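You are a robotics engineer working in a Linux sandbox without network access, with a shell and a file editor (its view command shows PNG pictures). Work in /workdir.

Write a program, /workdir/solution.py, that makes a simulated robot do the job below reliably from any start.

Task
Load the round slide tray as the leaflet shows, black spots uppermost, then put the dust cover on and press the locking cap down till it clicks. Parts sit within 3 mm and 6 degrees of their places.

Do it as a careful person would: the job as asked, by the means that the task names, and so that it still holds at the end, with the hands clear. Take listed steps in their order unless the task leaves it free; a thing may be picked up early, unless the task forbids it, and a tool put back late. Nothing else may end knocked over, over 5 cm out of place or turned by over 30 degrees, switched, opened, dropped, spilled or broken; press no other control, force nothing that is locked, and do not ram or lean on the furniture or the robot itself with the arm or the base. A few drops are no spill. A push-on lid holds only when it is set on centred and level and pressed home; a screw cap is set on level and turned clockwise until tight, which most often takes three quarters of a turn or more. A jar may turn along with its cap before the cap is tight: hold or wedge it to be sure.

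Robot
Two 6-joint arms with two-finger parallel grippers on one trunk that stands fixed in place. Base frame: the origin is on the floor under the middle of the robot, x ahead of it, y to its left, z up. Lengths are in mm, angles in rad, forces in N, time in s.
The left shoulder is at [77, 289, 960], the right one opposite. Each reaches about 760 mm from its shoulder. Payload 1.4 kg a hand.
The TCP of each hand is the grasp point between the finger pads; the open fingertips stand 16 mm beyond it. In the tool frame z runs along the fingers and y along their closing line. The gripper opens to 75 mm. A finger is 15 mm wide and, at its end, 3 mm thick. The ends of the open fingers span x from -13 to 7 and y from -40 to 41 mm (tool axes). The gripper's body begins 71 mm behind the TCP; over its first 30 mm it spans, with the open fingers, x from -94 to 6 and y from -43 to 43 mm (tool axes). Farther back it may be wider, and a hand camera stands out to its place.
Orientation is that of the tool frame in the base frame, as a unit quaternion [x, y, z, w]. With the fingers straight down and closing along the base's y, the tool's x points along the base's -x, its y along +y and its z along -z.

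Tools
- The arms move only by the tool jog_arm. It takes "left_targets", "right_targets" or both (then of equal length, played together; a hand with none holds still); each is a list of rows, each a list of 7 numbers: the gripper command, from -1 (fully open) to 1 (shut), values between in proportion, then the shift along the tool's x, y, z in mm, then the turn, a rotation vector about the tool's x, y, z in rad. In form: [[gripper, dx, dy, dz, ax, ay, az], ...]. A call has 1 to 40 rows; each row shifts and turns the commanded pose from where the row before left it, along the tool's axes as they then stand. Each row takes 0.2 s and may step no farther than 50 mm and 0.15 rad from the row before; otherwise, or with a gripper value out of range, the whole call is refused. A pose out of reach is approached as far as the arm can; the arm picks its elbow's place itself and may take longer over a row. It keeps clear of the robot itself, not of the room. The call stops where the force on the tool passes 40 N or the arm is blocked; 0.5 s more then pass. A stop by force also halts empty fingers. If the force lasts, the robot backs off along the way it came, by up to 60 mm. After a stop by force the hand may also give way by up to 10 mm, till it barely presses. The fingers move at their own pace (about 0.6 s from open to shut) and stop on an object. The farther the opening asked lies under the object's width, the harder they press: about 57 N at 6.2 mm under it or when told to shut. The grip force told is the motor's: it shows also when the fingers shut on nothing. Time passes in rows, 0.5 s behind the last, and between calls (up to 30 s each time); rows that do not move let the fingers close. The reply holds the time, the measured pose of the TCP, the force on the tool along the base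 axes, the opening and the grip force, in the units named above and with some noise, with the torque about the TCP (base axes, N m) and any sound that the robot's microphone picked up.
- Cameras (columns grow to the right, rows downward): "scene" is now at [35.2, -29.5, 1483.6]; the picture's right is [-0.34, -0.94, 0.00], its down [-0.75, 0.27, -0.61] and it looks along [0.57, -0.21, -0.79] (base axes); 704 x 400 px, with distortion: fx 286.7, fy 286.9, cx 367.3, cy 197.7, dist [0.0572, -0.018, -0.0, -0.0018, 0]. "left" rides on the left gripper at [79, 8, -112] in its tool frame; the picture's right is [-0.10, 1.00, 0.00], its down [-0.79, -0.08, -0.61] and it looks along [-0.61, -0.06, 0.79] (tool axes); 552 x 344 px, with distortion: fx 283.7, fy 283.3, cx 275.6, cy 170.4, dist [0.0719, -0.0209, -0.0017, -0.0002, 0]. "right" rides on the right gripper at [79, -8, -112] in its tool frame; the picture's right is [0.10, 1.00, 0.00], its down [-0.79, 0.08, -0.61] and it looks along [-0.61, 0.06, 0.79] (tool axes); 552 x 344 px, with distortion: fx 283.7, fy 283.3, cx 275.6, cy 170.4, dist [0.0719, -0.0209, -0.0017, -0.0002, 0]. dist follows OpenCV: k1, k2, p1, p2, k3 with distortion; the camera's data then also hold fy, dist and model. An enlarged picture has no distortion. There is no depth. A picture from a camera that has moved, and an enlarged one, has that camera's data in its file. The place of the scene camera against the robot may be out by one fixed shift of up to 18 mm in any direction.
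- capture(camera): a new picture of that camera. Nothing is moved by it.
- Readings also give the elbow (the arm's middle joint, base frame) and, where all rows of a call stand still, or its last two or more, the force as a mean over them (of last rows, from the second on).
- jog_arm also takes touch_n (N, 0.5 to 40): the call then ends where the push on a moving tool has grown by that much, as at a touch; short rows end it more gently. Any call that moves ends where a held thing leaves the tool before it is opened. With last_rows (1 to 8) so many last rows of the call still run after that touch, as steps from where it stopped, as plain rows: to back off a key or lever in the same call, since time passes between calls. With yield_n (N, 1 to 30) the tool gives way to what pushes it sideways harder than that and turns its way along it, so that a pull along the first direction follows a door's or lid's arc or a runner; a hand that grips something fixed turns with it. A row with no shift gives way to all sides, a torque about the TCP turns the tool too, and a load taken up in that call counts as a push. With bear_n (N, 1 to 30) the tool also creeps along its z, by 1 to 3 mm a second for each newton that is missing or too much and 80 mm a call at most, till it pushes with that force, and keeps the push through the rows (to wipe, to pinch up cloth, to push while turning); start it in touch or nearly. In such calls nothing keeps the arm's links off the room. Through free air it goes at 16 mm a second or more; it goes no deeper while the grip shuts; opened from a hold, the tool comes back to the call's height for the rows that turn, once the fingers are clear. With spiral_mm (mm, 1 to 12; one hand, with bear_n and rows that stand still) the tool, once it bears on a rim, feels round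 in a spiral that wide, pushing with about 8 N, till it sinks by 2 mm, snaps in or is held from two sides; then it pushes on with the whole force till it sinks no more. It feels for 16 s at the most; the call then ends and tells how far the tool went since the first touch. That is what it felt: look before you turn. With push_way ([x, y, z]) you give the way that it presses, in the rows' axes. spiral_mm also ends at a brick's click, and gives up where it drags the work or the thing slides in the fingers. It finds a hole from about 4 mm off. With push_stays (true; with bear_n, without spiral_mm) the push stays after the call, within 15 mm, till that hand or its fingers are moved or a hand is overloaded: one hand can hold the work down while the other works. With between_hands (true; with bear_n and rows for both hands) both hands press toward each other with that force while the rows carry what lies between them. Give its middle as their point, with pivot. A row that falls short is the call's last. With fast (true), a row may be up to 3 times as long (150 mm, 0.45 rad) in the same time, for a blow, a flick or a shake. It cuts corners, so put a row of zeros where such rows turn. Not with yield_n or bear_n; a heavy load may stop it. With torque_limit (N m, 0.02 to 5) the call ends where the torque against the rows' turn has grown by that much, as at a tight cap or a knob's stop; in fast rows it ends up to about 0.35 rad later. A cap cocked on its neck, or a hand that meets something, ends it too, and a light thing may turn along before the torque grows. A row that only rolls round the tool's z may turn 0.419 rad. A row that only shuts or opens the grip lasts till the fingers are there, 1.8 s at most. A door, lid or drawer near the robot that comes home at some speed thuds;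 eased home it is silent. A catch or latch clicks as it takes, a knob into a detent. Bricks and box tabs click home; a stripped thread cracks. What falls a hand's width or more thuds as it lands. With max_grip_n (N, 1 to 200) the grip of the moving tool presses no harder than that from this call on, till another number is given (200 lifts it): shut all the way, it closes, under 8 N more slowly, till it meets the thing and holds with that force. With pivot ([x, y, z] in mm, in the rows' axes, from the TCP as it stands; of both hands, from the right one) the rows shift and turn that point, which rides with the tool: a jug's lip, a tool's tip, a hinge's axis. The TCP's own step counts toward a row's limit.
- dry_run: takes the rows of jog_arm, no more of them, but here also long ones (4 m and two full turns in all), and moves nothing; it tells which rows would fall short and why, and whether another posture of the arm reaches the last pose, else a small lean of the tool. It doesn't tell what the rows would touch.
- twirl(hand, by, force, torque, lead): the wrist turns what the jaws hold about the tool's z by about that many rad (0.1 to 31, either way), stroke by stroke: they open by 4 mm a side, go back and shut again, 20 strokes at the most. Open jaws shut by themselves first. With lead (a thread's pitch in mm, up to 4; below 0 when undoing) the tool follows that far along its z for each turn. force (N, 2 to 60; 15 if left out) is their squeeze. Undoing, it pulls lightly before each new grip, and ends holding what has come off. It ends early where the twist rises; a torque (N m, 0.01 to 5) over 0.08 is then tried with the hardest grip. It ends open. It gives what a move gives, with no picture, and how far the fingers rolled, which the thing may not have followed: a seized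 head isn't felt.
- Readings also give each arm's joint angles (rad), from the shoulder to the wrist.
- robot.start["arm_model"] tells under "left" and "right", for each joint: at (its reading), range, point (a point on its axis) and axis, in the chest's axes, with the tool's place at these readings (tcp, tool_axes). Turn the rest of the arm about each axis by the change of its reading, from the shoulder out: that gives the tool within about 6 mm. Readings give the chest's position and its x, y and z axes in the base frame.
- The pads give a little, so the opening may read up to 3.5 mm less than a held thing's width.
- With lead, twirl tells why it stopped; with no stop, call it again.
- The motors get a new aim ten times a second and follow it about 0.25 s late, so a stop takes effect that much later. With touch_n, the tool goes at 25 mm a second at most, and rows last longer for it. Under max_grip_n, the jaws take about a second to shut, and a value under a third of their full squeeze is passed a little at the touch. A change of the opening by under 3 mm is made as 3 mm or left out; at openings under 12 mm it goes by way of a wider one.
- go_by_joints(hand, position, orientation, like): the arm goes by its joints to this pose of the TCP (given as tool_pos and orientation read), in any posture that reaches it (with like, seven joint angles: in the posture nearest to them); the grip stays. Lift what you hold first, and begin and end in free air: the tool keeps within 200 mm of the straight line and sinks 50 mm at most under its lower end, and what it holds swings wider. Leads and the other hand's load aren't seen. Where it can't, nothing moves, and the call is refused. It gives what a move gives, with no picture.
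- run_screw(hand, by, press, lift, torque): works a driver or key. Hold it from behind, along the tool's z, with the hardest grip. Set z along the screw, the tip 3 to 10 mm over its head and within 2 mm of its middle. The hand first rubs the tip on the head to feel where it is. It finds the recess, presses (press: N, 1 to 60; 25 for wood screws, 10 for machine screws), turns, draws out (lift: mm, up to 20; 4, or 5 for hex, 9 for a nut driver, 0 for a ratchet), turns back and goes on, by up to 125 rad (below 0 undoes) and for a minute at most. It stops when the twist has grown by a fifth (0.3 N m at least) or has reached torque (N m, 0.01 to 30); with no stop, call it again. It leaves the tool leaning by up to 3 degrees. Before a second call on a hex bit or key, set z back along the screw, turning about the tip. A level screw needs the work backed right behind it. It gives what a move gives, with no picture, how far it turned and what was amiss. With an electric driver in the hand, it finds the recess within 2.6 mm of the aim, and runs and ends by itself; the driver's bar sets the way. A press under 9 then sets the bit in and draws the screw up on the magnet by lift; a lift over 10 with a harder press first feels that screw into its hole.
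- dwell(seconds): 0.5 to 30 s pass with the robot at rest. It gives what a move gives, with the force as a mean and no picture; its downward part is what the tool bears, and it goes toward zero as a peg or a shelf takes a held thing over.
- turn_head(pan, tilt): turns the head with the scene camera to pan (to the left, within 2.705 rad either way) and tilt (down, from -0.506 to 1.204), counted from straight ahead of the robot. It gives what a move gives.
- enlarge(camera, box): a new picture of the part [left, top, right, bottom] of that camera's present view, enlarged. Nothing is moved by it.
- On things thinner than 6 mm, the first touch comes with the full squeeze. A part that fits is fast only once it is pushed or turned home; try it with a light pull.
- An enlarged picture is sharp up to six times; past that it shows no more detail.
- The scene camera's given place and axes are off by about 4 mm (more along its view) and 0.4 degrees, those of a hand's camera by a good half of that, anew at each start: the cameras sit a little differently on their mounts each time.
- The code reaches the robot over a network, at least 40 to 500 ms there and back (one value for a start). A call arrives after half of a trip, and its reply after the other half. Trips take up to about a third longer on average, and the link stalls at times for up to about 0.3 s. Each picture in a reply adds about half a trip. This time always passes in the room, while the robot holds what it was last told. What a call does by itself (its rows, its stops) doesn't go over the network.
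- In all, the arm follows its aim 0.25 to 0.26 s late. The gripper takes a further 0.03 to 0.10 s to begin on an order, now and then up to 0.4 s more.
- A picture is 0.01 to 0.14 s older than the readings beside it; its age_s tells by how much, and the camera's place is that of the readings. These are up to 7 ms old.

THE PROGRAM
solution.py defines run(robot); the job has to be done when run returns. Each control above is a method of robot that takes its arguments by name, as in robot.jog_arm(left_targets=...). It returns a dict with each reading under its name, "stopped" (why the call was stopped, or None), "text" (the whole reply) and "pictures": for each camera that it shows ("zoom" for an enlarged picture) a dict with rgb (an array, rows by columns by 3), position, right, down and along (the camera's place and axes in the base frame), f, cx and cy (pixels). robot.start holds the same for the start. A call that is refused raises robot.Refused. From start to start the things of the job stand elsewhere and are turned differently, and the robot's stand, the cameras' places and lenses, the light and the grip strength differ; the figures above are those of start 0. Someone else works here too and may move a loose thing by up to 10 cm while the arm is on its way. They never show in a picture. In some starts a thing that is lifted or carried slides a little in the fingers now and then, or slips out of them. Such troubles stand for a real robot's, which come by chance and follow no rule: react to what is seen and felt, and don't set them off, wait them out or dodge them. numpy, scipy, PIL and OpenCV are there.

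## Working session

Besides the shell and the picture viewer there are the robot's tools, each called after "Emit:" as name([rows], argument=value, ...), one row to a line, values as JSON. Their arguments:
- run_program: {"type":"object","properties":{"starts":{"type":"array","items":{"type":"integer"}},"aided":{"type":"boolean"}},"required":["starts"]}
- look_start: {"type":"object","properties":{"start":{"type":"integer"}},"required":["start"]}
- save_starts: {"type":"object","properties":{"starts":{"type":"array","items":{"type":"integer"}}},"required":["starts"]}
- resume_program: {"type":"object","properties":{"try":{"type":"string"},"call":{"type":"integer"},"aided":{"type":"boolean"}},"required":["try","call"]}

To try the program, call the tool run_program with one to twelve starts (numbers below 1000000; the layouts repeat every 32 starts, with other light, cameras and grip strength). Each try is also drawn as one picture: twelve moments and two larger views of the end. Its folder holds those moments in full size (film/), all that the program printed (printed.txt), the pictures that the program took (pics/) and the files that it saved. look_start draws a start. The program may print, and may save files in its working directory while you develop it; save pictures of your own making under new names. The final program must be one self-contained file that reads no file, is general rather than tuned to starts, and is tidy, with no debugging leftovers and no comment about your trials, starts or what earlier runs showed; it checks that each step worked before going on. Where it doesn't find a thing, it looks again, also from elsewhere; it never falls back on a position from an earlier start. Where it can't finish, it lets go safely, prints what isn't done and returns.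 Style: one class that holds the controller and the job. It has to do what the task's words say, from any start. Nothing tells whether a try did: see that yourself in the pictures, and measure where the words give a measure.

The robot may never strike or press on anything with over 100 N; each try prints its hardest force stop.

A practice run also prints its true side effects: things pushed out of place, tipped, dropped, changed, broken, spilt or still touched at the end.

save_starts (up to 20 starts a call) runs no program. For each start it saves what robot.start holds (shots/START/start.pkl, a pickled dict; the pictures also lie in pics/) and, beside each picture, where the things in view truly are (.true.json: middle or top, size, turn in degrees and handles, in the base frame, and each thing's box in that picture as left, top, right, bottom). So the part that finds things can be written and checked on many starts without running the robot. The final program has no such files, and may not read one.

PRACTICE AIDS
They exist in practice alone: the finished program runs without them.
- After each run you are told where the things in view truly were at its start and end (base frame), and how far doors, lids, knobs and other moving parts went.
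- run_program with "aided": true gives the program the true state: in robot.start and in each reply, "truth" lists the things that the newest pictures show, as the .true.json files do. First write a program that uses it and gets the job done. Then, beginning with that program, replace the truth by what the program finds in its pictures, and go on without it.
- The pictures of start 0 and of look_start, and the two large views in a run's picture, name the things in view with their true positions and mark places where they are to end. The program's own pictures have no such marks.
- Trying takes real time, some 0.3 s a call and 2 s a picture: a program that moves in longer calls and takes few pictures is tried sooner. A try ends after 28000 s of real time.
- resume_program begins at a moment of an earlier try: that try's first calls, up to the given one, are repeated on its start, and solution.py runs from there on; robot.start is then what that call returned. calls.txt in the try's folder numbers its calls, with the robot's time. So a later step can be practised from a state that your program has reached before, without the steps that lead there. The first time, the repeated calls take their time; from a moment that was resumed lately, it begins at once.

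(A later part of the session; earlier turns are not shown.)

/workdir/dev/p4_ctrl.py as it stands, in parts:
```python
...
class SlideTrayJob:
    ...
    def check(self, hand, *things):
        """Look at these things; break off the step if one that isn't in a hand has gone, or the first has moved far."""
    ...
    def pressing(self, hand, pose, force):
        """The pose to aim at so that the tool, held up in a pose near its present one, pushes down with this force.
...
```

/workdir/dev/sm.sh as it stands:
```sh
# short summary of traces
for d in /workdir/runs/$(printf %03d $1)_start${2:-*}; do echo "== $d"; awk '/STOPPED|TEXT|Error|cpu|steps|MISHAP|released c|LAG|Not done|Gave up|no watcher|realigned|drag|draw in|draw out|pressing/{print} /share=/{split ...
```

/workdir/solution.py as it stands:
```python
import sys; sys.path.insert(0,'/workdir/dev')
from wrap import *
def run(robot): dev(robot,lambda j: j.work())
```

```bash
cd /workdir; sh dev/sm.sh 78
```

```text
== /workdir/runs/078_start192
[319] t=550.8 draw in right 743.84 52.0 [-110.   -3.   -0.]
[343] t=603.6 realigned right 12.41
[354] t=620.7 entered 13 [0. 0.] [0.3 0.1 9.1]
[362] t=630.6 released cover [ 0.6 -0.2 -0.4 -0.   0.1  0. ]
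[384] t=672.6 entered 13 [0. 0.] [0.7 0.5 8.9]
[395] t=686.2 released cap [ 0.1 -0.2 -0.7  0.1 -0.   0. ]
cpu 32.028457843999995 clock 698.3 calls 397 pics 107
== /workdir/runs/078_start230
[316] t=541.9 draw in right 738.07 52.0 [-110.     0.9   -0. ]
[340] t=595.2 realigned right 13.86
#93 right cover n=20 share=0.28 [ 1.3 -0.5 -2.3] [ 0.  -0.5 -0. ]
#95 right cover n=21 share=0.27 [-1.8  1.7  2.5] [ 2.5  0.3 -0. ]
#97 right cover n=30 share=0.43 [-1.  -0.5  1.5] [-0.8  0.6 -0. ]
[355] t=614.7 released cover [ 0.1  0.  -0.1 -0.  -0.1 -0. ]
[377] t=655.9 entered 13 [0. 0.] [1.2 0.  9.5]
[387] t=667.5 released cap [ 0.  -0.1 -0.4 -0.   0.1 -0. ]
cpu 31.026293772 clock 679.1 calls 389 pics 107
== /workdir/runs/078_start288
[109] t=163.5 entered 13 [0. 0.] [ 5.   4.8 13.3]
[114] t=170.1 entered 13 [-1.5 -1.5] [-0.9  0.9  9.2]
[143] t=211.5 steps 11
#52 right tray n=89 share=0.48 [ 4.7 -3.8 -0.5] [-0.1 -0.  -2.2]
[193] t=284.1 MISHAP the tray is not where it was
[202] t=293.7 steps 11
[332] t=488.7 draw in right 751.77 52.0 [-80.   -2.5  -0. ]
[346] t=521.0 drag right cover 50.0 [ 4.   0.1 29. ] 689.6 [-47.8 -14.6  -0. ]
[374] t=562.9 realigned right 12.62
[390] t=581.1 released cover [ 0.8 -0.1 -0.2  0.1  0.  -0. ]
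[412] t=617.2 entered 13 [0. 0.] [ 4.8  0.1 11.7]
[413] t=618.9 entered 3 [0. 0.] [ 2.1  0.4 10.7]
[421] t=626.7 released cap [-0.5  0.1 -0.6  0.2  0.1  0. ]
cpu 33.100145948000005 clock 637.7 calls 423 pics 115
== /workdir/runs/078_start320
#70 right tray n=60 share=0.36 [-4.1 -2.  -0.5] [-0.1  0.1 -4.6]
[253] t=464.5 MISHAP the tray is not where it was
[262] t=477.6 steps 11
[320] t=588.3 draw in right 747.18 52.0 [-110.    -3.4   -0. ]
[323] t=596.9 realigned right 4.88
[345] t=645.1 realigned right 12.61
#98 right cover n=28 share=0.43 [ 0.7 -0.1 -0.9] [-0.4 -0.4  0. ]
#100 right cover n=35 share=0.54 [-0.2 -0.2 -0.7] [-0.1 -0.1 -0. ]
[361] t=668.8 released cover [-0.   0.  -0.2  0.   0.   0. ]
[383] t=712.6 entered 13 [0. 0.] [0.9 0.7 8.6]
[393] t=725.4 released cap [-0.   0.  -0.5  0.1  0.1  0. ]
cpu 32.64605744 clock 737.9 calls 395 pics 112
== /workdir/runs/078_start352
[82] t=128.0 entered 13 [0. 0.] [ 7.3  2.6 12.4]
#34 right tray n=106 share=0.44 [ 3.2 -0.5 -0.5] [ 0.1 -0.2 -2.1]
[112] t=172.0 MISHAP the tray is not where it was
[121] t=182.4 steps 11
[317] t=484.3 entered 13 [0. 0.] [ 0.9  1.6 11.1]
[329] t=503.7 draw in right 745.16 52.0 [-80.   -2.3  -0. ]
[343] t=536.7 drag right cover 50.0 [ 4.   0.1 29. ] 680.03 [-47.9 -14.5  -0. ]
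[371] t=579.6 realigned right 13.45
#101 right cover n=33 share=0.54 [ 1.2 -0.5 -1.3] [-0.2 -0.7 -0. ]
#103 right cover n=30 share=0.49 [ 0.   0.  -0.3] [-0.1 -0.3  0. ]
[387] t=597.9 released cover [-0.5 -0.1 -0.2 -0.   0.1 -0. ]
[418] t=644.2 released cap [-0.1  0.3 -0.4  0.1  0.1 -0. ]
cpu 32.216983229 clock 655.4 calls 420 pics 115
== /workdir/runs/078_start354
[127] t=195.1 entered 13 [0. 0.] [ 6.7 -3.3 13.7]
#87 right cover n=29 share=0.53 [-0.1  0.  -0.3] [-0.5  0.  -0. ]
[329] t=487.4 released cover [-0.4 -0.5  0.2 -0.1  0.2 -0. ]
[360] t=532.2 released cap [ 0.1 -0.  -0.4  0.1  0.1 -0. ]
cpu 26.909239183 clock 542.6 calls 362 pics 101
== /workdir/runs/078_start358
[234] t=356.1 entered 13 [0. 0.] [ 7.   2.5 12.2]
[318] t=483.4 draw in right 742.88 52.0 [-110.     1.1   -0. ]
[342] t=531.6 realigned right 12.46
#93 right cover n=17 share=0.25 [-0.2  0.1 -1.4] [-0.8  0.1  0. ]
#95 right cover n=15 share=0.22 [ 0.7  1.2 -0.4] [ 1.4 -1.6 -0. ]
#97 right cover n=21 share=0.32 [ 0.1 -0.1 -0.2] [ 0.1 -0.1  0. ]
[358] t=550.9 released cover [-0.6  0.4 -0.3 -0.1  0.1 -0. ]
[380] t=587.7 entered 13 [0. 0.] [1.2 0.3 8.9]
[388] t=595.0 released cap [-0.1  0.  -0.5  0.1  0.2  0. ]
cpu 33.004122468000006 clock 606.2 calls 390 pics 107
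== /workdir/runs/078_start367
[210] t=411.6 entered 13 [0. 0.] [ 1.8  1.6 10.8]
[211] t=413.8 entered 3 [0. 0.] [ 1.   1.7 10.5]
[212] t=416.0 entered 5 [0. 0.] [0.5 1.3 9.7]
[217] t=425.1 entered 13 [-1.2 -0.5] [ 1.7  1.6 10.9]
[218] t=427.3 entered 3 [-1.2 -0.5] [ 0.8  2.2 10.7]
[219] t=429.4 entered 5 [-1.2 -0.5] [0.3 1.6 9.9]
[308] t=595.7 draw out right [38.6 10.3  0. ]
[352] t=683.9 released cover [ 0.5  0.4  0.1 -0.1  0.1  0. ]
[383] t=742.5 released cap [ 0.1 -0.1 -0.7  0.   0.1  0. ]
cpu 23.261670761 clock 754.4 calls 385 pics 106
```

```bash
cd /workdir/runs/078_start354; ls; cat printed.txt | head; cd /workdir
cp dev/p4_ctrl.py dev/p4_ctrl.bak12; cp dev/p5_job.py dev/p5_job.bak12
```

```text
calls.txt
film
film.png
log.pkl
pics
printed.txt
snap_138_slot3.pkl
snap_170_slot4.pkl
snap_197_slot5.pkl
snap_244_slot6.pkl
snap_273_slot7.pkl
snap_301_cover.pkl
snap_329_cap.pkl
snap_33_slot0.pkl
snap_60_slot1.pkl
snap_86_slot2.pkl
solution.py
trace.txt
```

Emit:
run_program(starts=[2001,2002,2003,2004,2005,2006,2007,2008,2009,2010,2011,2012])

```text
start 2001: the program ran to its end; ended at 627 s after 387 calls; force stops 0; side effects: none; picture: runs/079_start2001/film.png
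truly, at the start (base frame, mm): round slide tray middle [509.0, -75.0, 784.0], turned -175.0 degrees; blue slide middle [457.0, 223.0, 771.0], turned -98.0 degrees; yellow slide middle [472.0, 330.0, 771.0], turned -98.0 degrees; red slide middle [447.0, 152.0, 771.0], turned -98.0 degrees; white slide middle [482.0, 402.0, 771.0], turned -98.0 degrees; green slide middle [467.0, 295.0, 771.0], turned -98.0 degrees; orange slide middle [452.0, 188.0, 771.0], turned -98.0 degrees; purple slide middle [477.0, 366.0, 771.0], turned -98.0 degrees; pink slide middle [462.0, 259.0, 771.0], turned -98.0 degrees; dust cover middle [460.0, -364.0, 757.0], turned -131.0 degrees; locking cap middle [334.0, -23.0, 750.0], turned 84.0 degrees; black divider middle [395.0, 680.0, 756.0], turned -90.0 degrees; front cover middle [485.0, 680.0, 756.0], turned -90.0 degrees; slide sorter middle [464.0, 277.0, 751.0], turned -98.0 degrees; ribbed board middle [485.0, 765.0, 747.0], turned -90.0 degrees; yellow ticket pad middle [398.0, 850.0, 758.0], turned -90.0 degrees
truly, at the end (base frame, mm): round slide tray middle [507.0, -77.0, 784.0], turned 70.0 degrees; blue slide middle [561.0, -97.0, 771.0], turned 70.0 degrees; yellow slide middle [544.0, -121.0, 771.0], turned 40.0 degrees; red slide middle [517.0, -133.0, 771.0], turned 10.0 degrees; white slide middle [488.0, -130.0, 771.0], turned -20.0 degrees; green slide middle [463.0, -114.0, 771.0], turned -50.0 degrees; orange slide middle [452.0, -87.0, 771.0], turned -80.0 degrees; purple slide middle [454.0, -58.0, 771.0], turned -110.0 degrees; pink slide middle [470.0, -34.0, 771.0], turned -140.0 degrees; dust cover middle [508.0, -78.0, 799.0], turned -96.0 degrees; locking cap middle [507.0, -77.0, 827.0], turned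 66.0 degrees; black divider middle [395.0, 680.0, 756.0], turned -90.0 degrees

start 2002: the program ran to its end; ended at 682 s after 411 calls; force stops 0; side effects: none; picture: runs/079_start2002/film.png
truly, at the start (base frame, mm): round slide tray middle [497.0, -11.0, 784.0], turned 109.0 degrees; blue slide middle [437.0, 214.0, 771.0], turned -79.0 degrees; yellow slide middle [416.0, 320.0, 771.0], turned -79.0 degrees; red slide middle [450.0, 144.0, 771.0], turned -79.0 degrees; white slide middle [402.0, 391.0, 771.0], turned -79.0 degrees; green slide middle [423.0, 285.0, 771.0], turned -79.0 degrees; orange slide middle [443.0, 179.0, 771.0], turned -79.0 degrees; purple slide middle [409.0, 356.0, 771.0], turned -79.0 degrees; pink slide middle [430.0, 250.0, 771.0], turned -79.0 degrees; dust cover middle [512.0, -288.0, 757.0], turned 86.0 degrees; locking cap middle [377.0, -238.0, 750.0], turned -162.0 degrees; slide sorter middle [426.0, 267.0, 751.0], turned -79.0 degrees
truly, at the end (base frame, mm): round slide tray middle [494.0, -17.0, 784.0], turned 113.0 degrees; blue slide middle [546.0, 6.0, 771.0], turned 113.0 degrees; yellow slide middle [550.0, -23.0, 771.0], turned 83.0 degrees; red slide middle [540.0, -51.0, 771.0], turned 53.0 degrees; white slide middle [516.0, -69.0, 771.0], turned 24.0 degrees; green slide middle [488.0, -73.0, 771.0], turned -7.0 degrees; orange slide middle [460.0, -62.0, 771.0], turned -37.0 degrees; purple slide middle [441.0, -40.0, 771.0], turned -67.0 degrees; pink slide middle [438.0, -10.0, 771.0], turned -96.0 degrees; dust cover middle [494.0, -17.0, 799.0], turned 118.0 degrees; locking cap middle [494.0, -17.0, 827.0], turned -140.0 degrees; slide sorter middle [426.0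, 268.0, 751.0], turned -79.0 degrees

start 2003: the program ran to its end; ended at 657 s after 420 calls; force stops 0; side effects: none; picture: runs/079_start2003/film.png
truly, at the start (base frame, mm): round slide tray middle [531.0, -141.0, 784.0], turned -95.0 degrees; blue slide middle [470.0, 116.0, 771.0], turned -78.0 degrees; yellow slide middle [448.0, 222.0, 771.0], turned -78.0 degrees; red slide middle [485.0, 46.0, 771.0], turned -78.0 degrees; white slide middle [433.0, 292.0, 771.0], turned -78.0 degrees; green slide middle [455.0, 187.0, 771.0], turned -78.0 degrees; orange slide middle [478.0, 81.0, 771.0], turned -78.0 degrees; purple slide middle [440.0, 257.0, 771.0], turned -78.0 degrees; pink slide middle [463.0, 151.0, 771.0], turned -78.0 degrees; dust cover middle [511.0, -383.0, 757.0], turned -136.0 degrees; locking cap middle [397.0, -149.0, 750.0], turned -46.0 degrees; black divider middle [444.0, 580.0, 756.0], turned -90.0 degrees; slide sorter middle [459.0, 169.0, 751.0], turned -78.0 degrees; front cover middle [535.0, 580.0, 756.0], turned -90.0 degrees; yellow ticket pad middle [448.0, 750.0, 758.0], turned -90.0 degrees; ribbed board middle [535.0, 665.0, 747.0], turned -90.0 degrees
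truly, at the end (base frame, mm): round slide tray middle [582.0, -167.0, 784.0], turned 159.0 degrees; blue slide middle [601.0, -113.0, 771.0], turned 159.0 degrees; yellow slide middle [625.0, -131.0, 771.0], turned 129.0 degrees; red slide middle [637.0, -158.0, 771.0], turned 100.0 degrees; white slide middle [635.0, -186.0, 771.0], turned 69.0 degrees; green slide middle [617.0, -210.0, 771.0], turned 40.0 degrees; orange slide middle [591.0, -223.0, 771.0], turned 9.0 degrees; purple slide middle [562.0, -221.0, 771.0], turned -21.0 degrees; pink slide middle [537.0, -203.0, 771.0], turned -51.0 degrees; dust cover middle [582.0, -166.0, 799.0], turned -109.0 degrees; locking cap middle [582.0, -167.0, 827.0], turned -55.0 degrees; black divider middle [444.0, 580.0, 756.0], turned -90.0 degrees

start 2004: the program ran to its end; ended at 686 s after 396 calls; force stops 0; side effects: none; picture: runs/079_start2004/film.png
truly, at the start (base frame, mm): round slide tray middle [509.0, -148.0, 784.0], turned -84.0 degrees; blue slide middle [545.0, 99.0, 771.0], turned -90.0 degrees; yellow slide middle [545.0, 207.0, 771.0], turned -90.0 degrees; red slide middle [545.0, 27.0, 771.0], turned -90.0 degrees; white slide middle [545.0, 279.0, 771.0], turned -90.0 degrees; green slide middle [545.0, 171.0, 771.0], turned -90.0 degrees; orange slide middle [545.0, 63.0, 771.0], turned -90.0 degrees; purple slide middle [545.0, 243.0, 771.0], turned -90.0 degrees; pink slide middle [545.0, 135.0, 771.0], turned -90.0 degrees; dust cover middle [443.0, -449.0, 757.0], turned -59.0 degrees; locking cap middle [320.0, -142.0, 750.0], turned -12.0 degrees; black divider middle [395.0, 580.0, 756.0], turned -90.0 degrees; front cover middle [485.0, 580.0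, 756.0], turned -90.0 degrees; ribbed board middle [485.0, 665.0, 747.0], turned -90.0 degrees; yellow ticket pad middle [398.0, 750.0, 758.0], turned -90.0 degrees; blue ticket pad middle [572.0, 580.0, 758.0], turned -90.0 degrees
truly, at the end (base frame, mm): round slide tray middle [506.0, -147.0, 784.0], turned 54.0 degrees; blue slide middle [552.0, -180.0, 771.0], turned 54.0 degrees; yellow slide middle [529.0, -199.0, 771.0], turned 24.0 degrees; red slide middle [500.0, -204.0, 771.0], turned -6.0 degrees; white slide middle [473.0, -193.0, 771.0], turned -36.0 degrees; green slide middle [454.0, -171.0, 771.0], turned -66.0 degrees; orange slide middle [449.0, -141.0, 771.0], turned -96.0 degrees; purple slide middle [459.0, -114.0, 771.0], turned -126.0 degrees; pink slide middle [482.0, -95.0, 771.0], turned -156.0 degrees; dust cover middle [506.0, -147.0, 799.0], turned -12.0 degrees; locking cap middle [506.0, -147.0, 827.0], turned -25.0 degrees; black divider middle [395.0, 580.0, 756.0], turned -90.0 degrees; front cover middle [485.0, 580.0, 756.0], turned -90.0 degrees; yellow ticket pad middle [398.0, 750.0, 758.0], turned -90.0 degrees

start 2005: the program ran to its end; ended at 567 s after 372 calls; force stops 0; side effects: none; picture: runs/079_start2005/film.png
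truly, at the start (base frame, mm): round slide tray middle [446.0, -54.0, 784.0], turned 144.0 degrees; blue slide middle [471.0, 186.0, 771.0], turned -86.0 degrees; yellow slide middle [464.0, 293.0, 771.0], turned -86.0 degrees; red slide middle [476.0, 114.0, 771.0], turned -86.0 degrees; white slide middle [459.0, 365.0, 771.0], turned -86.0 degrees; green slide middle [466.0, 258.0, 771.0], turned -86.0 degrees; orange slide middle [474.0, 150.0, 771.0], turned -86.0 degrees; purple slide middle [461.0, 329.0, 771.0], turned -86.0 degrees; pink slide middle [469.0, 222.0, 771.0], turned -86.0 degrees; dust cover middle [509.0, -408.0, 757.0], turned -175.0 degrees; locking cap middle [548.0, -252.0, 750.0], turned -166.0 degrees; black divider middle [395.0, 680.0, 756.0], turned -90.0 degrees; front cover middle [485.0, 680.0, 756.0], turned -90.0 degrees; slide sorter middle [468.0, 240.0, 751.0], turned -86.0 degrees; ribbed board middle [485.0, 765.0, 747.0], turned -90.0 degrees; blue ticket pad middle [572.0, 680.0, 758.0], turned -90.0 degrees
truly, at the end (base frame, mm): round slide tray middle [441.0, -51.0, 784.0], turned 48.0 degrees; blue slide middle [483.0, -88.0, 771.0], turned 48.0 degrees; yellow slide middle [459.0, -105.0, 771.0], turned 18.0 degrees; red slide middle [430.0, -107.0, 771.0], turned -12.0 degrees; white slide middle [404.0, -93.0, 771.0], turned -42.0 degrees; green slide middle [387.0, -69.0, 771.0], turned -72.0 degrees; orange slide middle [385.0, -39.0, 771.0], turned -101.0 degrees; purple slide middle [398.0, -13.0, 771.0], turned -132.0 degrees; pink slide middle [424.0, 3.0, 771.0], turned -162.0 degrees; dust cover middle [442.0, -51.0, 799.0], turned -127.0 degrees; locking cap middle [441.0, -51.0, 827.0], turned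 -139.0 degrees; black divider middle [395.0, 680.0, 756.0], turned -90.0 degrees

start 2006: the program ran to its end; ended at 569 s after 371 calls; force stops 0; side effects: none; picture: runs/079_start2006/film.png
truly, at the start (base frame, mm): round slide tray middle [484.0, -143.0, 784.0], turned -157.0 degrees; blue slide middle [562.0, 110.0, 771.0], turned -81.0 degrees; yellow slide middle [546.0, 217.0, 771.0], turned -81.0 degrees; red slide middle [573.0, 39.0, 771.0], turned -81.0 degrees; white slide middle [535.0, 288.0, 771.0], turned -81.0 degrees; green slide middle [551.0, 181.0, 771.0], turned -81.0 degrees; orange slide middle [567.0, 75.0, 771.0], turned -81.0 degrees; purple slide middle [540.0, 253.0, 771.0], turned -81.0 degrees; pink slide middle [556.0, 146.0, 771.0], turned -81.0 degrees; dust cover middle [491.0, -481.0, 757.0], turned -109.0 degrees; locking cap middle [550.0, -289.0, 750.0], turned 94.0 degrees; black divider middle [445.0, 580.0, 756.0], turned -90.0 degrees; front cover middle [535.0, 580.0, 756.0], turned -90.0 degrees; yellow ticket pad middle [448.0, 750.0, 758.0], turned -90.0 degrees; ribbed board middle [535.0, 665.0, 747.0], turned -90.0 degrees; blue ticket pad middle [622.0, 580.0, 758.0], turned -90.0 degrees
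truly, at the end (base frame, mm): round slide tray middle [481.0, -139.0, 784.0], turned 94.0 degrees; blue slide middle [538.0, -136.0, 771.0], turned 94.0 degrees; yellow slide middle [532.0, -164.0, 771.0], turned 64.0 degrees; red slide middle [513.0, -186.0, 771.0], turned 34.0 degrees; white slide middle [485.0, -196.0, 771.0], turned 4.0 degrees; green slide middle [456.0, -191.0, 771.0], turned -26.0 degrees; orange slide middle [434.0, -171.0, 771.0], turned -56.0 degrees; purple slide middle [424.0, -143.0, 771.0], turned -86.0 degrees; pink slide middle [429.0, -114.0, 771.0], turned -116.0 degrees; dust cover middle [482.0, -140.0, 799.0], turned -65.0 degrees; locking cap middle [481.0, -139.0, 827.0], turned 115.0 degrees; black divider middle [445.0, 580.0, 756.0], turned -90.0 degrees

start 2007: the program ran to its end; ended at 690 s after 356 calls; force stops 0; side effects: none; picture: runs/079_start2007/film.png
truly, at the start (base frame, mm): round slide tray middle [506.0, -15.0, 784.0], turned -124.0 degrees; blue slide middle [496.0, 265.0, 771.0], turned -78.0 degrees; yellow slide middle [473.0, 371.0, 771.0], turned -78.0 degrees; red slide middle [511.0, 195.0, 771.0], turned -78.0 degrees; white slide middle [458.0, 441.0, 771.0], turned -78.0 degrees; green slide middle [480.0, 336.0, 771.0], turned -78.0 degrees; orange slide middle [503.0, 230.0, 771.0], turned -78.0 degrees; purple slide middle [465.0, 406.0, 771.0], turned -78.0 degrees; pink slide middle [488.0, 301.0, 771.0], turned -78.0 degrees; dust cover middle [521.0, -283.0, 757.0], turned -76.0 degrees; locking cap middle [360.0, -178.0, 750.0], turned 97.0 degrees; black divider middle [445.0, 730.0, 756.0], turned -90.0 degrees; slide sorter middle [484.0, 318.0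, 751.0], turned -78.0 degrees; front cover middle [535.0, 730.0, 756.0], turned -90.0 degrees
truly, at the end (base frame, mm): round slide tray middle [502.0, -18.0, 784.0], turned 52.0 degrees; blue slide middle [547.0, -53.0, 771.0], turned 52.0 degrees; yellow slide middle [523.0, -71.0, 771.0], turned 21.0 degrees; red slide middle [494.0, -74.0, 771.0], turned -8.0 degrees; white slide middle [467.0, -63.0, 771.0], turned -38.0 degrees; green slide middle [450.0, -39.0, 771.0], turned -68.0 degrees; orange slide middle [446.0, -10.0, 771.0], turned -98.0 degrees; purple slide middle [457.0, 18.0, 771.0], turned -128.0 degrees; pink slide middle [482.0, 34.0, 771.0], turned -158.0 degrees; dust cover middle [503.0, -18.0, 799.0], turned -45.0 degrees; locking cap middle [502.0, -18.0, 827.0], turned 107.0 degrees; slide sorter middle [484.0, 318.0, 751.0], turned -78.0 degrees

start 2008: the program ran to its end; ended at 649 s after 393 calls; force stops 0; side effects: none; picture: runs/079_start2008/film.png
truly, at the start (base frame, mm): round slide tray middle [430.0, -143.0, 784.0], turned -146.0 degrees; blue slide middle [491.0, 116.0, 771.0], turned -85.0 degrees; yellow slide middle [481.0, 224.0, 771.0], turned -85.0 degrees; red slide middle [498.0, 45.0, 771.0], turned -85.0 degrees; white slide middle [474.0, 296.0, 771.0], turned -85.0 degrees; green slide middle [484.0, 188.0, 771.0], turned -85.0 degrees; orange slide middle [494.0, 81.0, 771.0], turned -85.0 degrees; purple slide middle [478.0, 260.0, 771.0], turned -85.0 degrees; pink slide middle [488.0, 152.0, 771.0], turned -85.0 degrees; dust cover middle [410.0, -463.0, 757.0], turned 82.0 degrees; locking cap middle [474.0, -315.0, 750.0], turned -80.0 degrees; black divider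 middle [345.0, 630.0, 756.0], turned -90.0 degrees; front cover middle [435.0, 630.0, 756.0], turned -90.0 degrees; slide sorter middle [486.0, 170.0, 751.0], turned -85.0 degrees; blue ticket pad middle [522.0, 630.0, 758.0], turned -90.0 degrees; ribbed board middle [435.0, 715.0, 747.0], turned -90.0 degrees
truly, at the end (base frame, mm): round slide tray middle [418.0, -146.0, 784.0], turned 38.0 degrees; blue slide middle [453.0, -191.0, 771.0], turned 38.0 degrees; yellow slide middle [426.0, -203.0, 771.0], turned 8.0 degrees; red slide middle [397.0, -199.0, 771.0], turned -22.0 degrees; white slide middle [374.0, -181.0, 771.0], turned -52.0 degrees; green slide middle [362.0, -154.0, 771.0], turned -82.0 degrees; orange slide middle [366.0, -125.0, 771.0], turned -112.0 degrees; purple slide middle [382.0, -102.0, 771.0], turned -142.0 degrees; pink slide middle [410.0, -90.0, 771.0], turned -172.0 degrees; dust cover middle [419.0, -146.0, 799.0], turned 136.0 degrees; locking cap middle [418.0, -146.0, 827.0], turned -54.0 degrees; black divider middle [345.0, 630.0, 756.0], turned -90.0 degrees; front cover middle [435.0, 630.0, 756.0], turned -90.0 degrees

start 2009: the program ran to its end; ended at 625 s after 389 calls; force stops 0; side effects: none; picture: runs/079_start2009/film.png
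truly, at the start (base frame, mm): round slide tray middle [520.0, -152.0, 784.0], turned -119.0 degrees; blue slide middle [537.0, 97.0, 771.0], turned -102.0 degrees; yellow slide middle [560.0, 202.0, 771.0], turned -102.0 degrees; red slide middle [522.0, 26.0, 771.0], turned -102.0 degrees; white slide middle [575.0, 273.0, 771.0], turned -102.0 degrees; green slide middle [552.0, 167.0, 771.0], turned -102.0 degrees; orange slide middle [529.0, 62.0, 771.0], turned -102.0 degrees; purple slide middle [567.0, 238.0, 771.0], turned -102.0 degrees; pink slide middle [544.0, 132.0, 771.0], turned -102.0 degrees; dust cover middle [559.0, -405.0, 757.0], turned -77.0 degrees; locking cap middle [415.0, -305.0, 750.0], turned 116.0 degrees; black divider middle [445.0, 630.0, 756.0], turned -90.0 degrees; front cover middle [535.0, 630.0, 756.0], turned -90.0 degrees; ribbed board middle [535.0, 715.0, 747.0], turned -90.0 degrees; yellow ticket pad middle [448.0, 800.0, 758.0], turned -90.0 degrees; slide sorter middle [548.0, 150.0, 751.0], turned -102.0 degrees
truly, at the end (base frame, mm): round slide tray middle [520.0, -154.0, 784.0], turned 86.0 degrees; blue slide middle [577.0, -158.0, 771.0], turned 86.0 degrees; yellow slide middle [567.0, -186.0, 771.0], turned 56.0 degrees; red slide middle [545.0, -205.0, 771.0], turned 26.0 degrees; white slide middle [516.0, -210.0, 771.0], turned -5.0 degrees; green slide middle [488.0, -200.0, 771.0], turned -35.0 degrees; orange slide middle [468.0, -178.0, 771.0], turned -64.0 degrees; purple slide middle [464.0, -149.0, 771.0], turned -94.0 degrees; pink slide middle [474.0, -121.0, 771.0], turned -124.0 degrees; dust cover middle [520.0, -154.0, 799.0], turned -47.0 degrees; locking cap middle [520.0, -154.0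, 827.0], turned 135.0 degrees; black divider middle [445.0, 630.0, 756.0], turned -90.0 degrees

start 2010: the program ran to its end; ended at 660 s after 402 calls; force stops 0; side effects: none; picture: runs/079_start2010/film.png
truly, at the start (base frame, mm): round slide tray middle [503.0, -142.0, 784.0], turned -1.0 degrees; blue slide middle [507.0, 69.0, 771.0], turned -82.0 degrees; yellow slide middle [493.0, 176.0, 771.0], turned -82.0 degrees; red slide middle [516.0, -2.0, 771.0], turned -82.0 degrees; white slide middle [483.0, 248.0, 771.0], turned -82.0 degrees; green slide middle [497.0, 141.0, 771.0], turned -82.0 degrees; orange slide middle [512.0, 34.0, 771.0], turned -82.0 degrees; purple slide middle [488.0, 212.0, 771.0], turned -82.0 degrees; pink slide middle [502.0, 105.0, 771.0], turned -82.0 degrees; dust cover middle [489.0, -398.0, 757.0], turned 51.0 degrees; locking cap middle [383.0, -28.0, 750.0], turned 176.0 degrees; slide sorter middle [500.0, 123.0, 751.0], turned -82.0 degrees; slide leaflet middle [707.0, 192.0, 873.0], turned -87.0 degrees
truly, at the end (base frame, mm): round slide tray middle [501.0, -142.0, 784.0], turned 70.0 degrees; blue slide middle [554.0, -162.0, 771.0], turned 70.0 degrees; yellow slide middle [538.0, -186.0, 771.0], turned 40.0 degrees; red slide middle [510.0, -197.0, 771.0], turned 10.0 degrees; white slide middle [481.0, -195.0, 771.0], turned -20.0 degrees; green slide middle [457.0, -178.0, 771.0], turned -50.0 degrees; orange slide middle [444.0, -152.0, 771.0], turned -80.0 degrees; purple slide middle [448.0, -122.0, 771.0], turned -110.0 degrees; pink slide middle [464.0, -99.0, 771.0], turned -140.0 degrees; dust cover middle [502.0, -142.0, 799.0], turned 87.0 degrees; locking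 cap middle [501.0, -142.0, 827.0], turned 155.0 degrees; black divider middle [445.0, 630.0, 756.0], turned -90.0 degrees

start 2011: the program ran to its end; ended at 646 s after 369 calls; force stops 0; side effects: none; picture: runs/079_start2011/film.png
truly, at the start (base frame, mm): round slide tray middle [518.0, -122.0, 784.0], turned -67.0 degrees; blue slide middle [504.0, 151.0, 771.0], turned -73.0 degrees; yellow slide middle [472.0, 255.0, 771.0], turned -73.0 degrees; red slide middle [525.0, 83.0, 771.0], turned -73.0 degrees; white slide middle [450.0, 323.0, 771.0], turned -73.0 degrees; green slide middle [482.0, 220.0, 771.0], turned -73.0 degrees; orange slide middle [515.0, 117.0, 771.0], turned -73.0 degrees; purple slide middle [461.0, 289.0, 771.0], turned -73.0 degrees; pink slide middle [493.0, 186.0, 771.0], turned -73.0 degrees; dust cover middle [526.0, -423.0, 757.0], turned -73.0 degrees; locking cap middle [357.0, -343.0, 750.0], turned 95.0 degrees; black divider middle [444.0, 630.0, 756.0], turned -90.0 degrees; slide sorter middle [488.0, 203.0, 751.0], turned -73.0 degrees; front cover middle [535.0, 630.0, 756.0], turned -90.0 degrees
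truly, at the end (base frame, mm): round slide tray middle [515.0, -125.0, 784.0], turned 57.0 degrees; blue slide middle [563.0, -156.0, 771.0], turned 57.0 degrees; yellow slide middle [541.0, -176.0, 771.0], turned 27.0 degrees; red slide middle [512.0, -182.0, 771.0], turned -4.0 degrees; white slide middle [484.0, -172.0, 771.0], turned -33.0 degrees; green slide middle [464.0, -151.0, 771.0], turned -63.0 degrees; orange slide middle [458.0, -122.0, 771.0], turned -93.0 degrees; purple slide middle [467.0, -94.0, 771.0], turned -123.0 degrees; pink slide middle [489.0, -75.0, 771.0], turned -153.0 degrees; dust cover middle [515.0, -125.0, 799.0], turned -44.0 degrees; locking cap middle [515.0, -125.0, 827.0], turned 125.0 degrees; black divider middle [444.0, 630.0, 756.0], turned -90.0 degrees

start 2012: the program ran to its end; ended at 593 s after 368 calls; force stops 0; side effects: none; picture: runs/079_start2012/film.png
truly, at the start (base frame, mm): round slide tray middle [504.0, -149.0, 784.0], turned -63.0 degrees; blue slide middle [458.0, 144.0, 771.0], turned -76.0 degrees; yellow slide middle [431.0, 249.0, 771.0], turned -76.0 degrees; red slide middle [475.0, 74.0, 771.0], turned -76.0 degrees; white slide middle [413.0, 319.0, 771.0], turned -76.0 degrees; green slide middle [440.0, 214.0, 771.0], turned -76.0 degrees; orange slide middle [466.0, 109.0, 771.0], turned -76.0 degrees; purple slide middle [422.0, 284.0, 771.0], turned -76.0 degrees; pink slide middle [449.0, 179.0, 771.0], turned -76.0 degrees; dust cover middle [476.0, -437.0, 757.0], turned 61.0 degrees; locking cap middle [355.0, -107.0, 750.0], turned -171.0 degrees; slide sorter middle [444.0, 197.0, 751.0], turned -76.0 degrees
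truly, at the end (base frame, mm): round slide tray middle [503.0, -147.0, 784.0], turned 68.0 degrees; blue slide middle [555.0, -168.0, 771.0], turned 68.0 degrees; yellow slide middle [538.0, -192.0, 771.0], turned 38.0 degrees; red slide middle [511.0, -204.0, 771.0], turned 8.0 degrees; white slide middle [482.0, -200.0, 771.0], turned -22.0 degrees; green slide middle [458.0, -183.0, 771.0], turned -52.0 degrees; orange slide middle [446.0, -155.0, 771.0], turned -82.0 degrees; purple slide middle [450.0, -126.0, 771.0], turned -112.0 degrees; pink slide middle [469.0, -102.0, 771.0], turned -142.0 degrees; dust cover middle [503.0, -148.0, 799.0], turned 98.0 degrees; locking cap middle [503.0, -147.0, 827.0], turned 174.0 degrees; black divider middle [445.0, 630.0, 756.0], turned -90.0 degrees
```

```bash
cd /workdir; sh dev/sm.sh 79 | grep -v "released c\|^cpu\|realigned"
```

```text
== /workdir/runs/079_start2001
[235] t=383.5 entered 13 [0. 0.] [ 0.9 -0.3  8.7]
== /workdir/runs/079_start2002
   TEXT 52 right hand out of reach, approached as far as the arm can: row 1 (row 1: the arm can't take that pose from this posture; short by 0.0 mm and 0.07 rad)
[52] STOPPED None
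   TEXT 105 right hand out of reach, approached as far as the arm can: row 1 (row 1: the arm can't take that pose from this posture; short by 0.0 mm and 0.052 rad)
[105] STOPPED None
   TEXT 211 right hand out of reach, approached as far as the arm can: row 1 (row 1: the arm can't take that pose from this posture; short by 0.0 mm and 0.07 rad)
[211] STOPPED None
   TEXT 318 right hand out of reach, approached as far as the arm can: row 1 (row 1: the arm can't take that pose from this posture; short by 0.0 mm and 0.07 rad)
[318] STOPPED None
#91 right cover n=28 share=0.51 [-0.1 -0.5 -0.2] [-0.5  0.3  0. ]
== /workdir/runs/079_start2003
[16] t=26.9 steps 6
#97 right cover n=24 share=0.44 [ 0.3 -0.6 -0.1] [-0.6  0.1  0. ]
#99 right cover n=26 share=0.48 [-0.4 -0.3  0.1] [-0.3 -0.3 -0. ]
[374] t=584.1 entered 13 [0. 0.] [ 5.8  0.2 12.4]
== /workdir/runs/079_start2004
[307] t=538.8 entered 13 [0. 0.] [1.5 0.5 8.4]
   TEXT 327 stopped in row 6 (right hand): the held thing left the tool; the commanded pose is now the measured one
[327] STOPPED stopped in row 6 (right hand): the held thing left the tool; the commanded pose is now the measured one
[327] t=570.7 MISHAP the cover slipped out of the right hand
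== /workdir/runs/079_start2005
#92 right tray n=44 share=0.52 [0.6 0.1 0.3] [ 0.1  0.  -0.1]
== /workdir/runs/079_start2006
[251] t=387.0 entered 13 [0. 0.] [ 2.1  1.9 11.9]
== /workdir/runs/079_start2007
== /workdir/runs/079_start2008
   TEXT 203 stopped in row 13 (right hand): the held thing left the tool; the commanded pose is now the measured one
[203] STOPPED stopped in row 13 (right hand): the held thing left the tool; the commanded pose is now the measured one
[203] t=341.5 MISHAP the right arm was stopped: stopped in row 13 (right hand): the held thing left the tool; the commanded pose is now the measured one
   TEXT 324 stopped in row 6 (right hand): the held thing left the tool; the commanded pose is now the measured one
[324] STOPPED stopped in row 6 (right hand): the held thing left the tool; the commanded pose is now the measured one
[324] t=541.2 MISHAP the cover slipped out of the right hand
== /workdir/runs/079_start2009
== /workdir/runs/079_start2010
[116] t=193.4 entered 13 [0. 0.] [ 0.8 -0.9  7.1]
== /workdir/runs/079_start2011
[214] t=377.3 entered 13 [0. 0.] [1.2 0.3 7.7]
[302] t=531.6 MISHAP the cover was moved
== /workdir/runs/079_start2012
```

```bash
cd /workdir/runs; grep -B8 -A8 "^\[52\] STOPPED" 079_start2002/trace.txt | cut -c1-160; echo; grep -B8 -A16 "^\[203\] STOPPED" 079_start2008/trace.txt | cut -c1-160;  echo; grep -B3 -A16 "^\[324\] STOPPED" 079_start2008/trace.txt | cut -c1-160
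```

```text
    settle 0 [3.9 1.2 5. ] [-0.  -0.6  0.2]
    settle 0 [14.6 -3.1  1.4] [ 2.7 -1.7 -3.3]
    settle 0 [ 9.1 -0.7  4. ] [ 1.2 -0.7 -1.5]
    settle 0 [ 3.4 -2.1  4.7] [ 0.5 -0.4 -0.4]
    settle 0 [ 0.4 -3.7  4.6] [ 0.7 -0.3 -0. ]
[49] t=87.7 rise [-3.3  1.1  1.6]
[51] t=90.8 rise [-3.   3.8  1.6]
   TEXT 52 right hand out of reach, approached as far as the arm can: row 1 (row 1: the arm can't take that pose from this posture; short by 0.0 mm and 0.07 rad
[52] STOPPED None
[55] t=97.3 realigned right 3.15
#18 right tray n=274 share=0.86 [-5.5  0.5 -0.2] [ 0.1  0.  -4. ]
[56] t=97.3 plan blue left 25.0 0.0 None
#19 left rack n=183 share=0.98 [-1.4 -0.3 -1.2] [0.5 0.2 0.1]
#19 left blue n=34 share=0.97 [-0.3 -0.4 -0.2] [-0.1  0.6 -0.2]
    settle 22 [-0.8  0.  -2.1] [0.2 0.2 0.3]
    settle 8 [ 1.2 -0.5  0.7] [ 0.2 -0.3 -0.2]
    settle 0 [-0.3  0.8  0.2] [-0.3  0.2  0.1]

    settle 8 [ 0.5 -0.7 -0.6] [-0.   0.1 -0.2]
    settle 0 [0.4 0.5 0. ] [ 0.  -0.   0.2]
[198] t=333.1 gripped tray 11.4
    settle 0 [ 2.9  5.1 -6.3] [-1.9 -1.6  0.8]
    settle 0 [ 3.3  4.3 -6.1] [-1.4 -1.4  0.8]
    settle 0 [ 3.2  4.1 -5.9] [-1.2 -1.   0.6]
    settle 0 [ 2.8  4.6 -5.5] [-0.5 -0.3  0.2]
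   TEXT 203 stopped in row 13 (right hand): the held thing left the tool; the commanded pose is now the measured one
[203] STOPPED stopped in row 13 (right hand): the held thing left the tool; the commanded pose is now the measured one
[203] t=341.5 MISHAP the right arm was stopped: stopped in row 13 (right hand): the held thing left the tool; the commanded pose is now the measured one
[203] t=341.5 MARK mishap
Mishap: the right arm was stopped: stopped in row 13 (right hand): the held thing left the tool; the commanded pose is now the measured one.
[208] t=345.8 find tray
#64 scene tray n=241 share=0.86 [-0.7  0.   0.2] [-0.1  0.   0.7]
[212] t=351.9 MARK slot5
[212] t=351.9 plan orange left 25.0 87.67 None
[212] t=351.9 turn right 87.67 15.0
#65 right tray n=214 share=0.93 [ 0.5 -0.5  0.4] [-0.1 -0.1  0.2]
    settle 22 [-0.5 -1.3 -1.9] [ 0.2  0.5 -0.3]
    settle 8 [1.1 0.5 0.2] [-0.1 -0.2  0.3]
    settle 0 [0.3 0.3 0.3] [-0.2 -0.2  0.3]
[219] t=364.7 gripped tray 11.7
    settle 0 [ 2.4  2.6 -4.1] [-1.5 -1.6  0.4]
    settle 0 [-0.4 -0.3 -0.3] [-0.6 -0.7  0. ]
    settle 0 [6.3 2.  1.2] [ 1.9 -2.1 -1.5]

[322] t=538.1 gripped cover 39.3
[323] t=539.0 gripped cover 39.3
   TEXT 324 stopped in row 6 (right hand): the held thing left the tool; the commanded pose is now the measured one
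[324] STOPPED stopped in row 6 (right hand): the held thing left the tool; the commanded pose is now the measured one
[324] t=541.2 MISHAP the cover slipped out of the right hand
[324] t=541.2 MARK mishap
Mishap: the cover slipped out of the right hand.
[329] t=545.5 find cover
#97 scene cover n=92 share=0.97 [-1.  -0.3  0.2] [ 0.1  0.2 -2.3]
[333] t=549.8 MARK cover
[333] t=549.8 plan cover right 15.0
#98 right cover n=54 share=0.98 [-0.  -0.4  0.5] [-0.2  0.  -0. ]
#99 right cover n=55 share=1.00 [-0.3 -0.4  0.2] [-0.3  0.1 -0. ]
    settle 22 [-0.5  0.  -2. ] [ 0.1 -0.  -0.1]
    settle 8 [-0.3 -0.2 -0.1] [ 0.2 -0.1 -0.1]
    settle 0 [ 0.1  0.8 -0.4] [0.1 0.3 0.1]
[342] t=563.0 gripped cover 38.4
[343] t=564.0 gripped cover 38.4
#100 right tray n=113 share=0.72 [-0.3 -0.5  0.5] [ 0.1  0.  -0.1]
#100 right cover n=30 share=0.59 [ 0.7 -0.7 -2.2] [-0.3 -1.4  0. ]
```

```bash
cd /workdir/runs; grep -h -o "Mishap: .*" */trace.txt */printed.txt 2>/dev/null | sed 's/row [0-9]*/row N/' | cut -c1-110 | sort | uniq -c | sort -rn | head -40; grep -l "left the tool" */trace.txt */printed.txt | tr '\n' ' '
```

```text
     37 Mishap: the tray is not where it was.
     28 Mishap: the right hand missed the cover.
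     13 Mishap: the right arm fell short.
      8 Mishap: the red slide is held up over its place.
      7 Mishap: the cover is not where it was.
      6 Mishap: the tray was moved.
      5 Mishap: the cover slipped out of the right hand.
      5 Mishap: the cap is not where it was.
      5 Mishap: the cap is held up over its place.
      3 Mishap: the white slide did not go into its place.
      3 Mishap: the rack is not where it was.
      2 Mishap: the right arm was stopped: stopped in row N (right hand): the held thing left the tool; the commanded 
      2 Mishap: the cover did not go into its place.
      2 Mishap: the cap did not click.
      1 Mishap: the right arm was stopped: stopped in row N (right hand): the force on the tool passed its limit at 40
      1 Mishap: the right arm can't take the cap to the tray.
      1 Mishap: the pink slide slipped out of the left hand.
      1 Mishap: the pink slide did not go into its place.
      1 Mishap: the left arm fell short.
      1 Mishap: the cover was moved.
      1 Mishap: the cover must be taken in another way.
      1 Mishap: the cap slipped out of the right hand.
024_start3/trace.txt 052_start160/trace.txt 079_start2004/trace.txt 079_start2008/trace.txt 054_start123457/printed.txt 
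```

```bash
cd /workdir/dev && ls && cat build.sh && cat final.py && wc -l p*.py
```

```text
__pycache__
bak7
base.py
build.sh
cal5.pkl
data.py
e1.py
e2.py
e3.py
e4.py
ed10.py
ed11.py
ed12.py
ed8.py
ed9.py
ed_tidy.py
final.py
final_a.py
final_v1.py
full.py
gen.py
gen2.py
h1.py
h2.py
h3.py
h4.py
h5.py
h6.py
kin.py
mini.py
mont.py
mp.py
old
p1_geom.bak9
p1_geom.py
p2_models.py
p3_arm.py
p4_ctrl.bak10
p4_ctrl.bak11
p4_ctrl.bak12
p4_ctrl.bak9
p4_ctrl.py
p5_job.bak10
p5_job.bak11
p5_job.bak12
p5_job.bak9
p5_job.py
redo.py
reg.py
reg2.py
regs.py
sag.pkl
show.py
sm.sh
sol.py
sol_v1.py
stat_cap.py
stat_sl.py
sub.py
t1.py
t10.py
t11.py
t12.py
t13.py
t14.py
t15.py
t16.py
t17.py
t18.py
t19.py
t2.py
t20.py
t21.py
t22.py
t23.py
t24.py
t25.py
t26.py
t27.py
t28.py
t29.py
t3.py
t30.py
t31.py
t32.py
t33.py
t34.py
t35.py
t36.py
t37.py
t38.py
t39.py
t4.py
t40.py
t41.py
t42.py
t43.py
t5.py
t50.py
t51.py
t52.py
t53.py
t6.py
t60.py
t61.py
t7.py
t8.py
t9.py
unused.py
vis.py
wide.pkl
wrap.py
x1.py
x2.py
x3.py
y1.py
y2.py
y3.py
y4.py
cd /workdir/dev; cat p[0-9]_*.py > sol.py
# builds the self-contained program
import re,sys
s=open('/workdir/dev/sol.py').read()
s=s.replace('''    def trace(self, *args):
        pass

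''','')
out=[l for l in s.split('\n') if 'self.trace(' not in l]
s='\n'.join(out)
compile(s,'x','exec')
open(sys.argv[1] if len(sys.argv)>1 else '/workdir/solution.py','w').write(s)
  395 p1_geom.py
  162 p2_models.py
   91 p3_arm.py
  626 p4_ctrl.py
  588 p5_job.py
 1862 total
```

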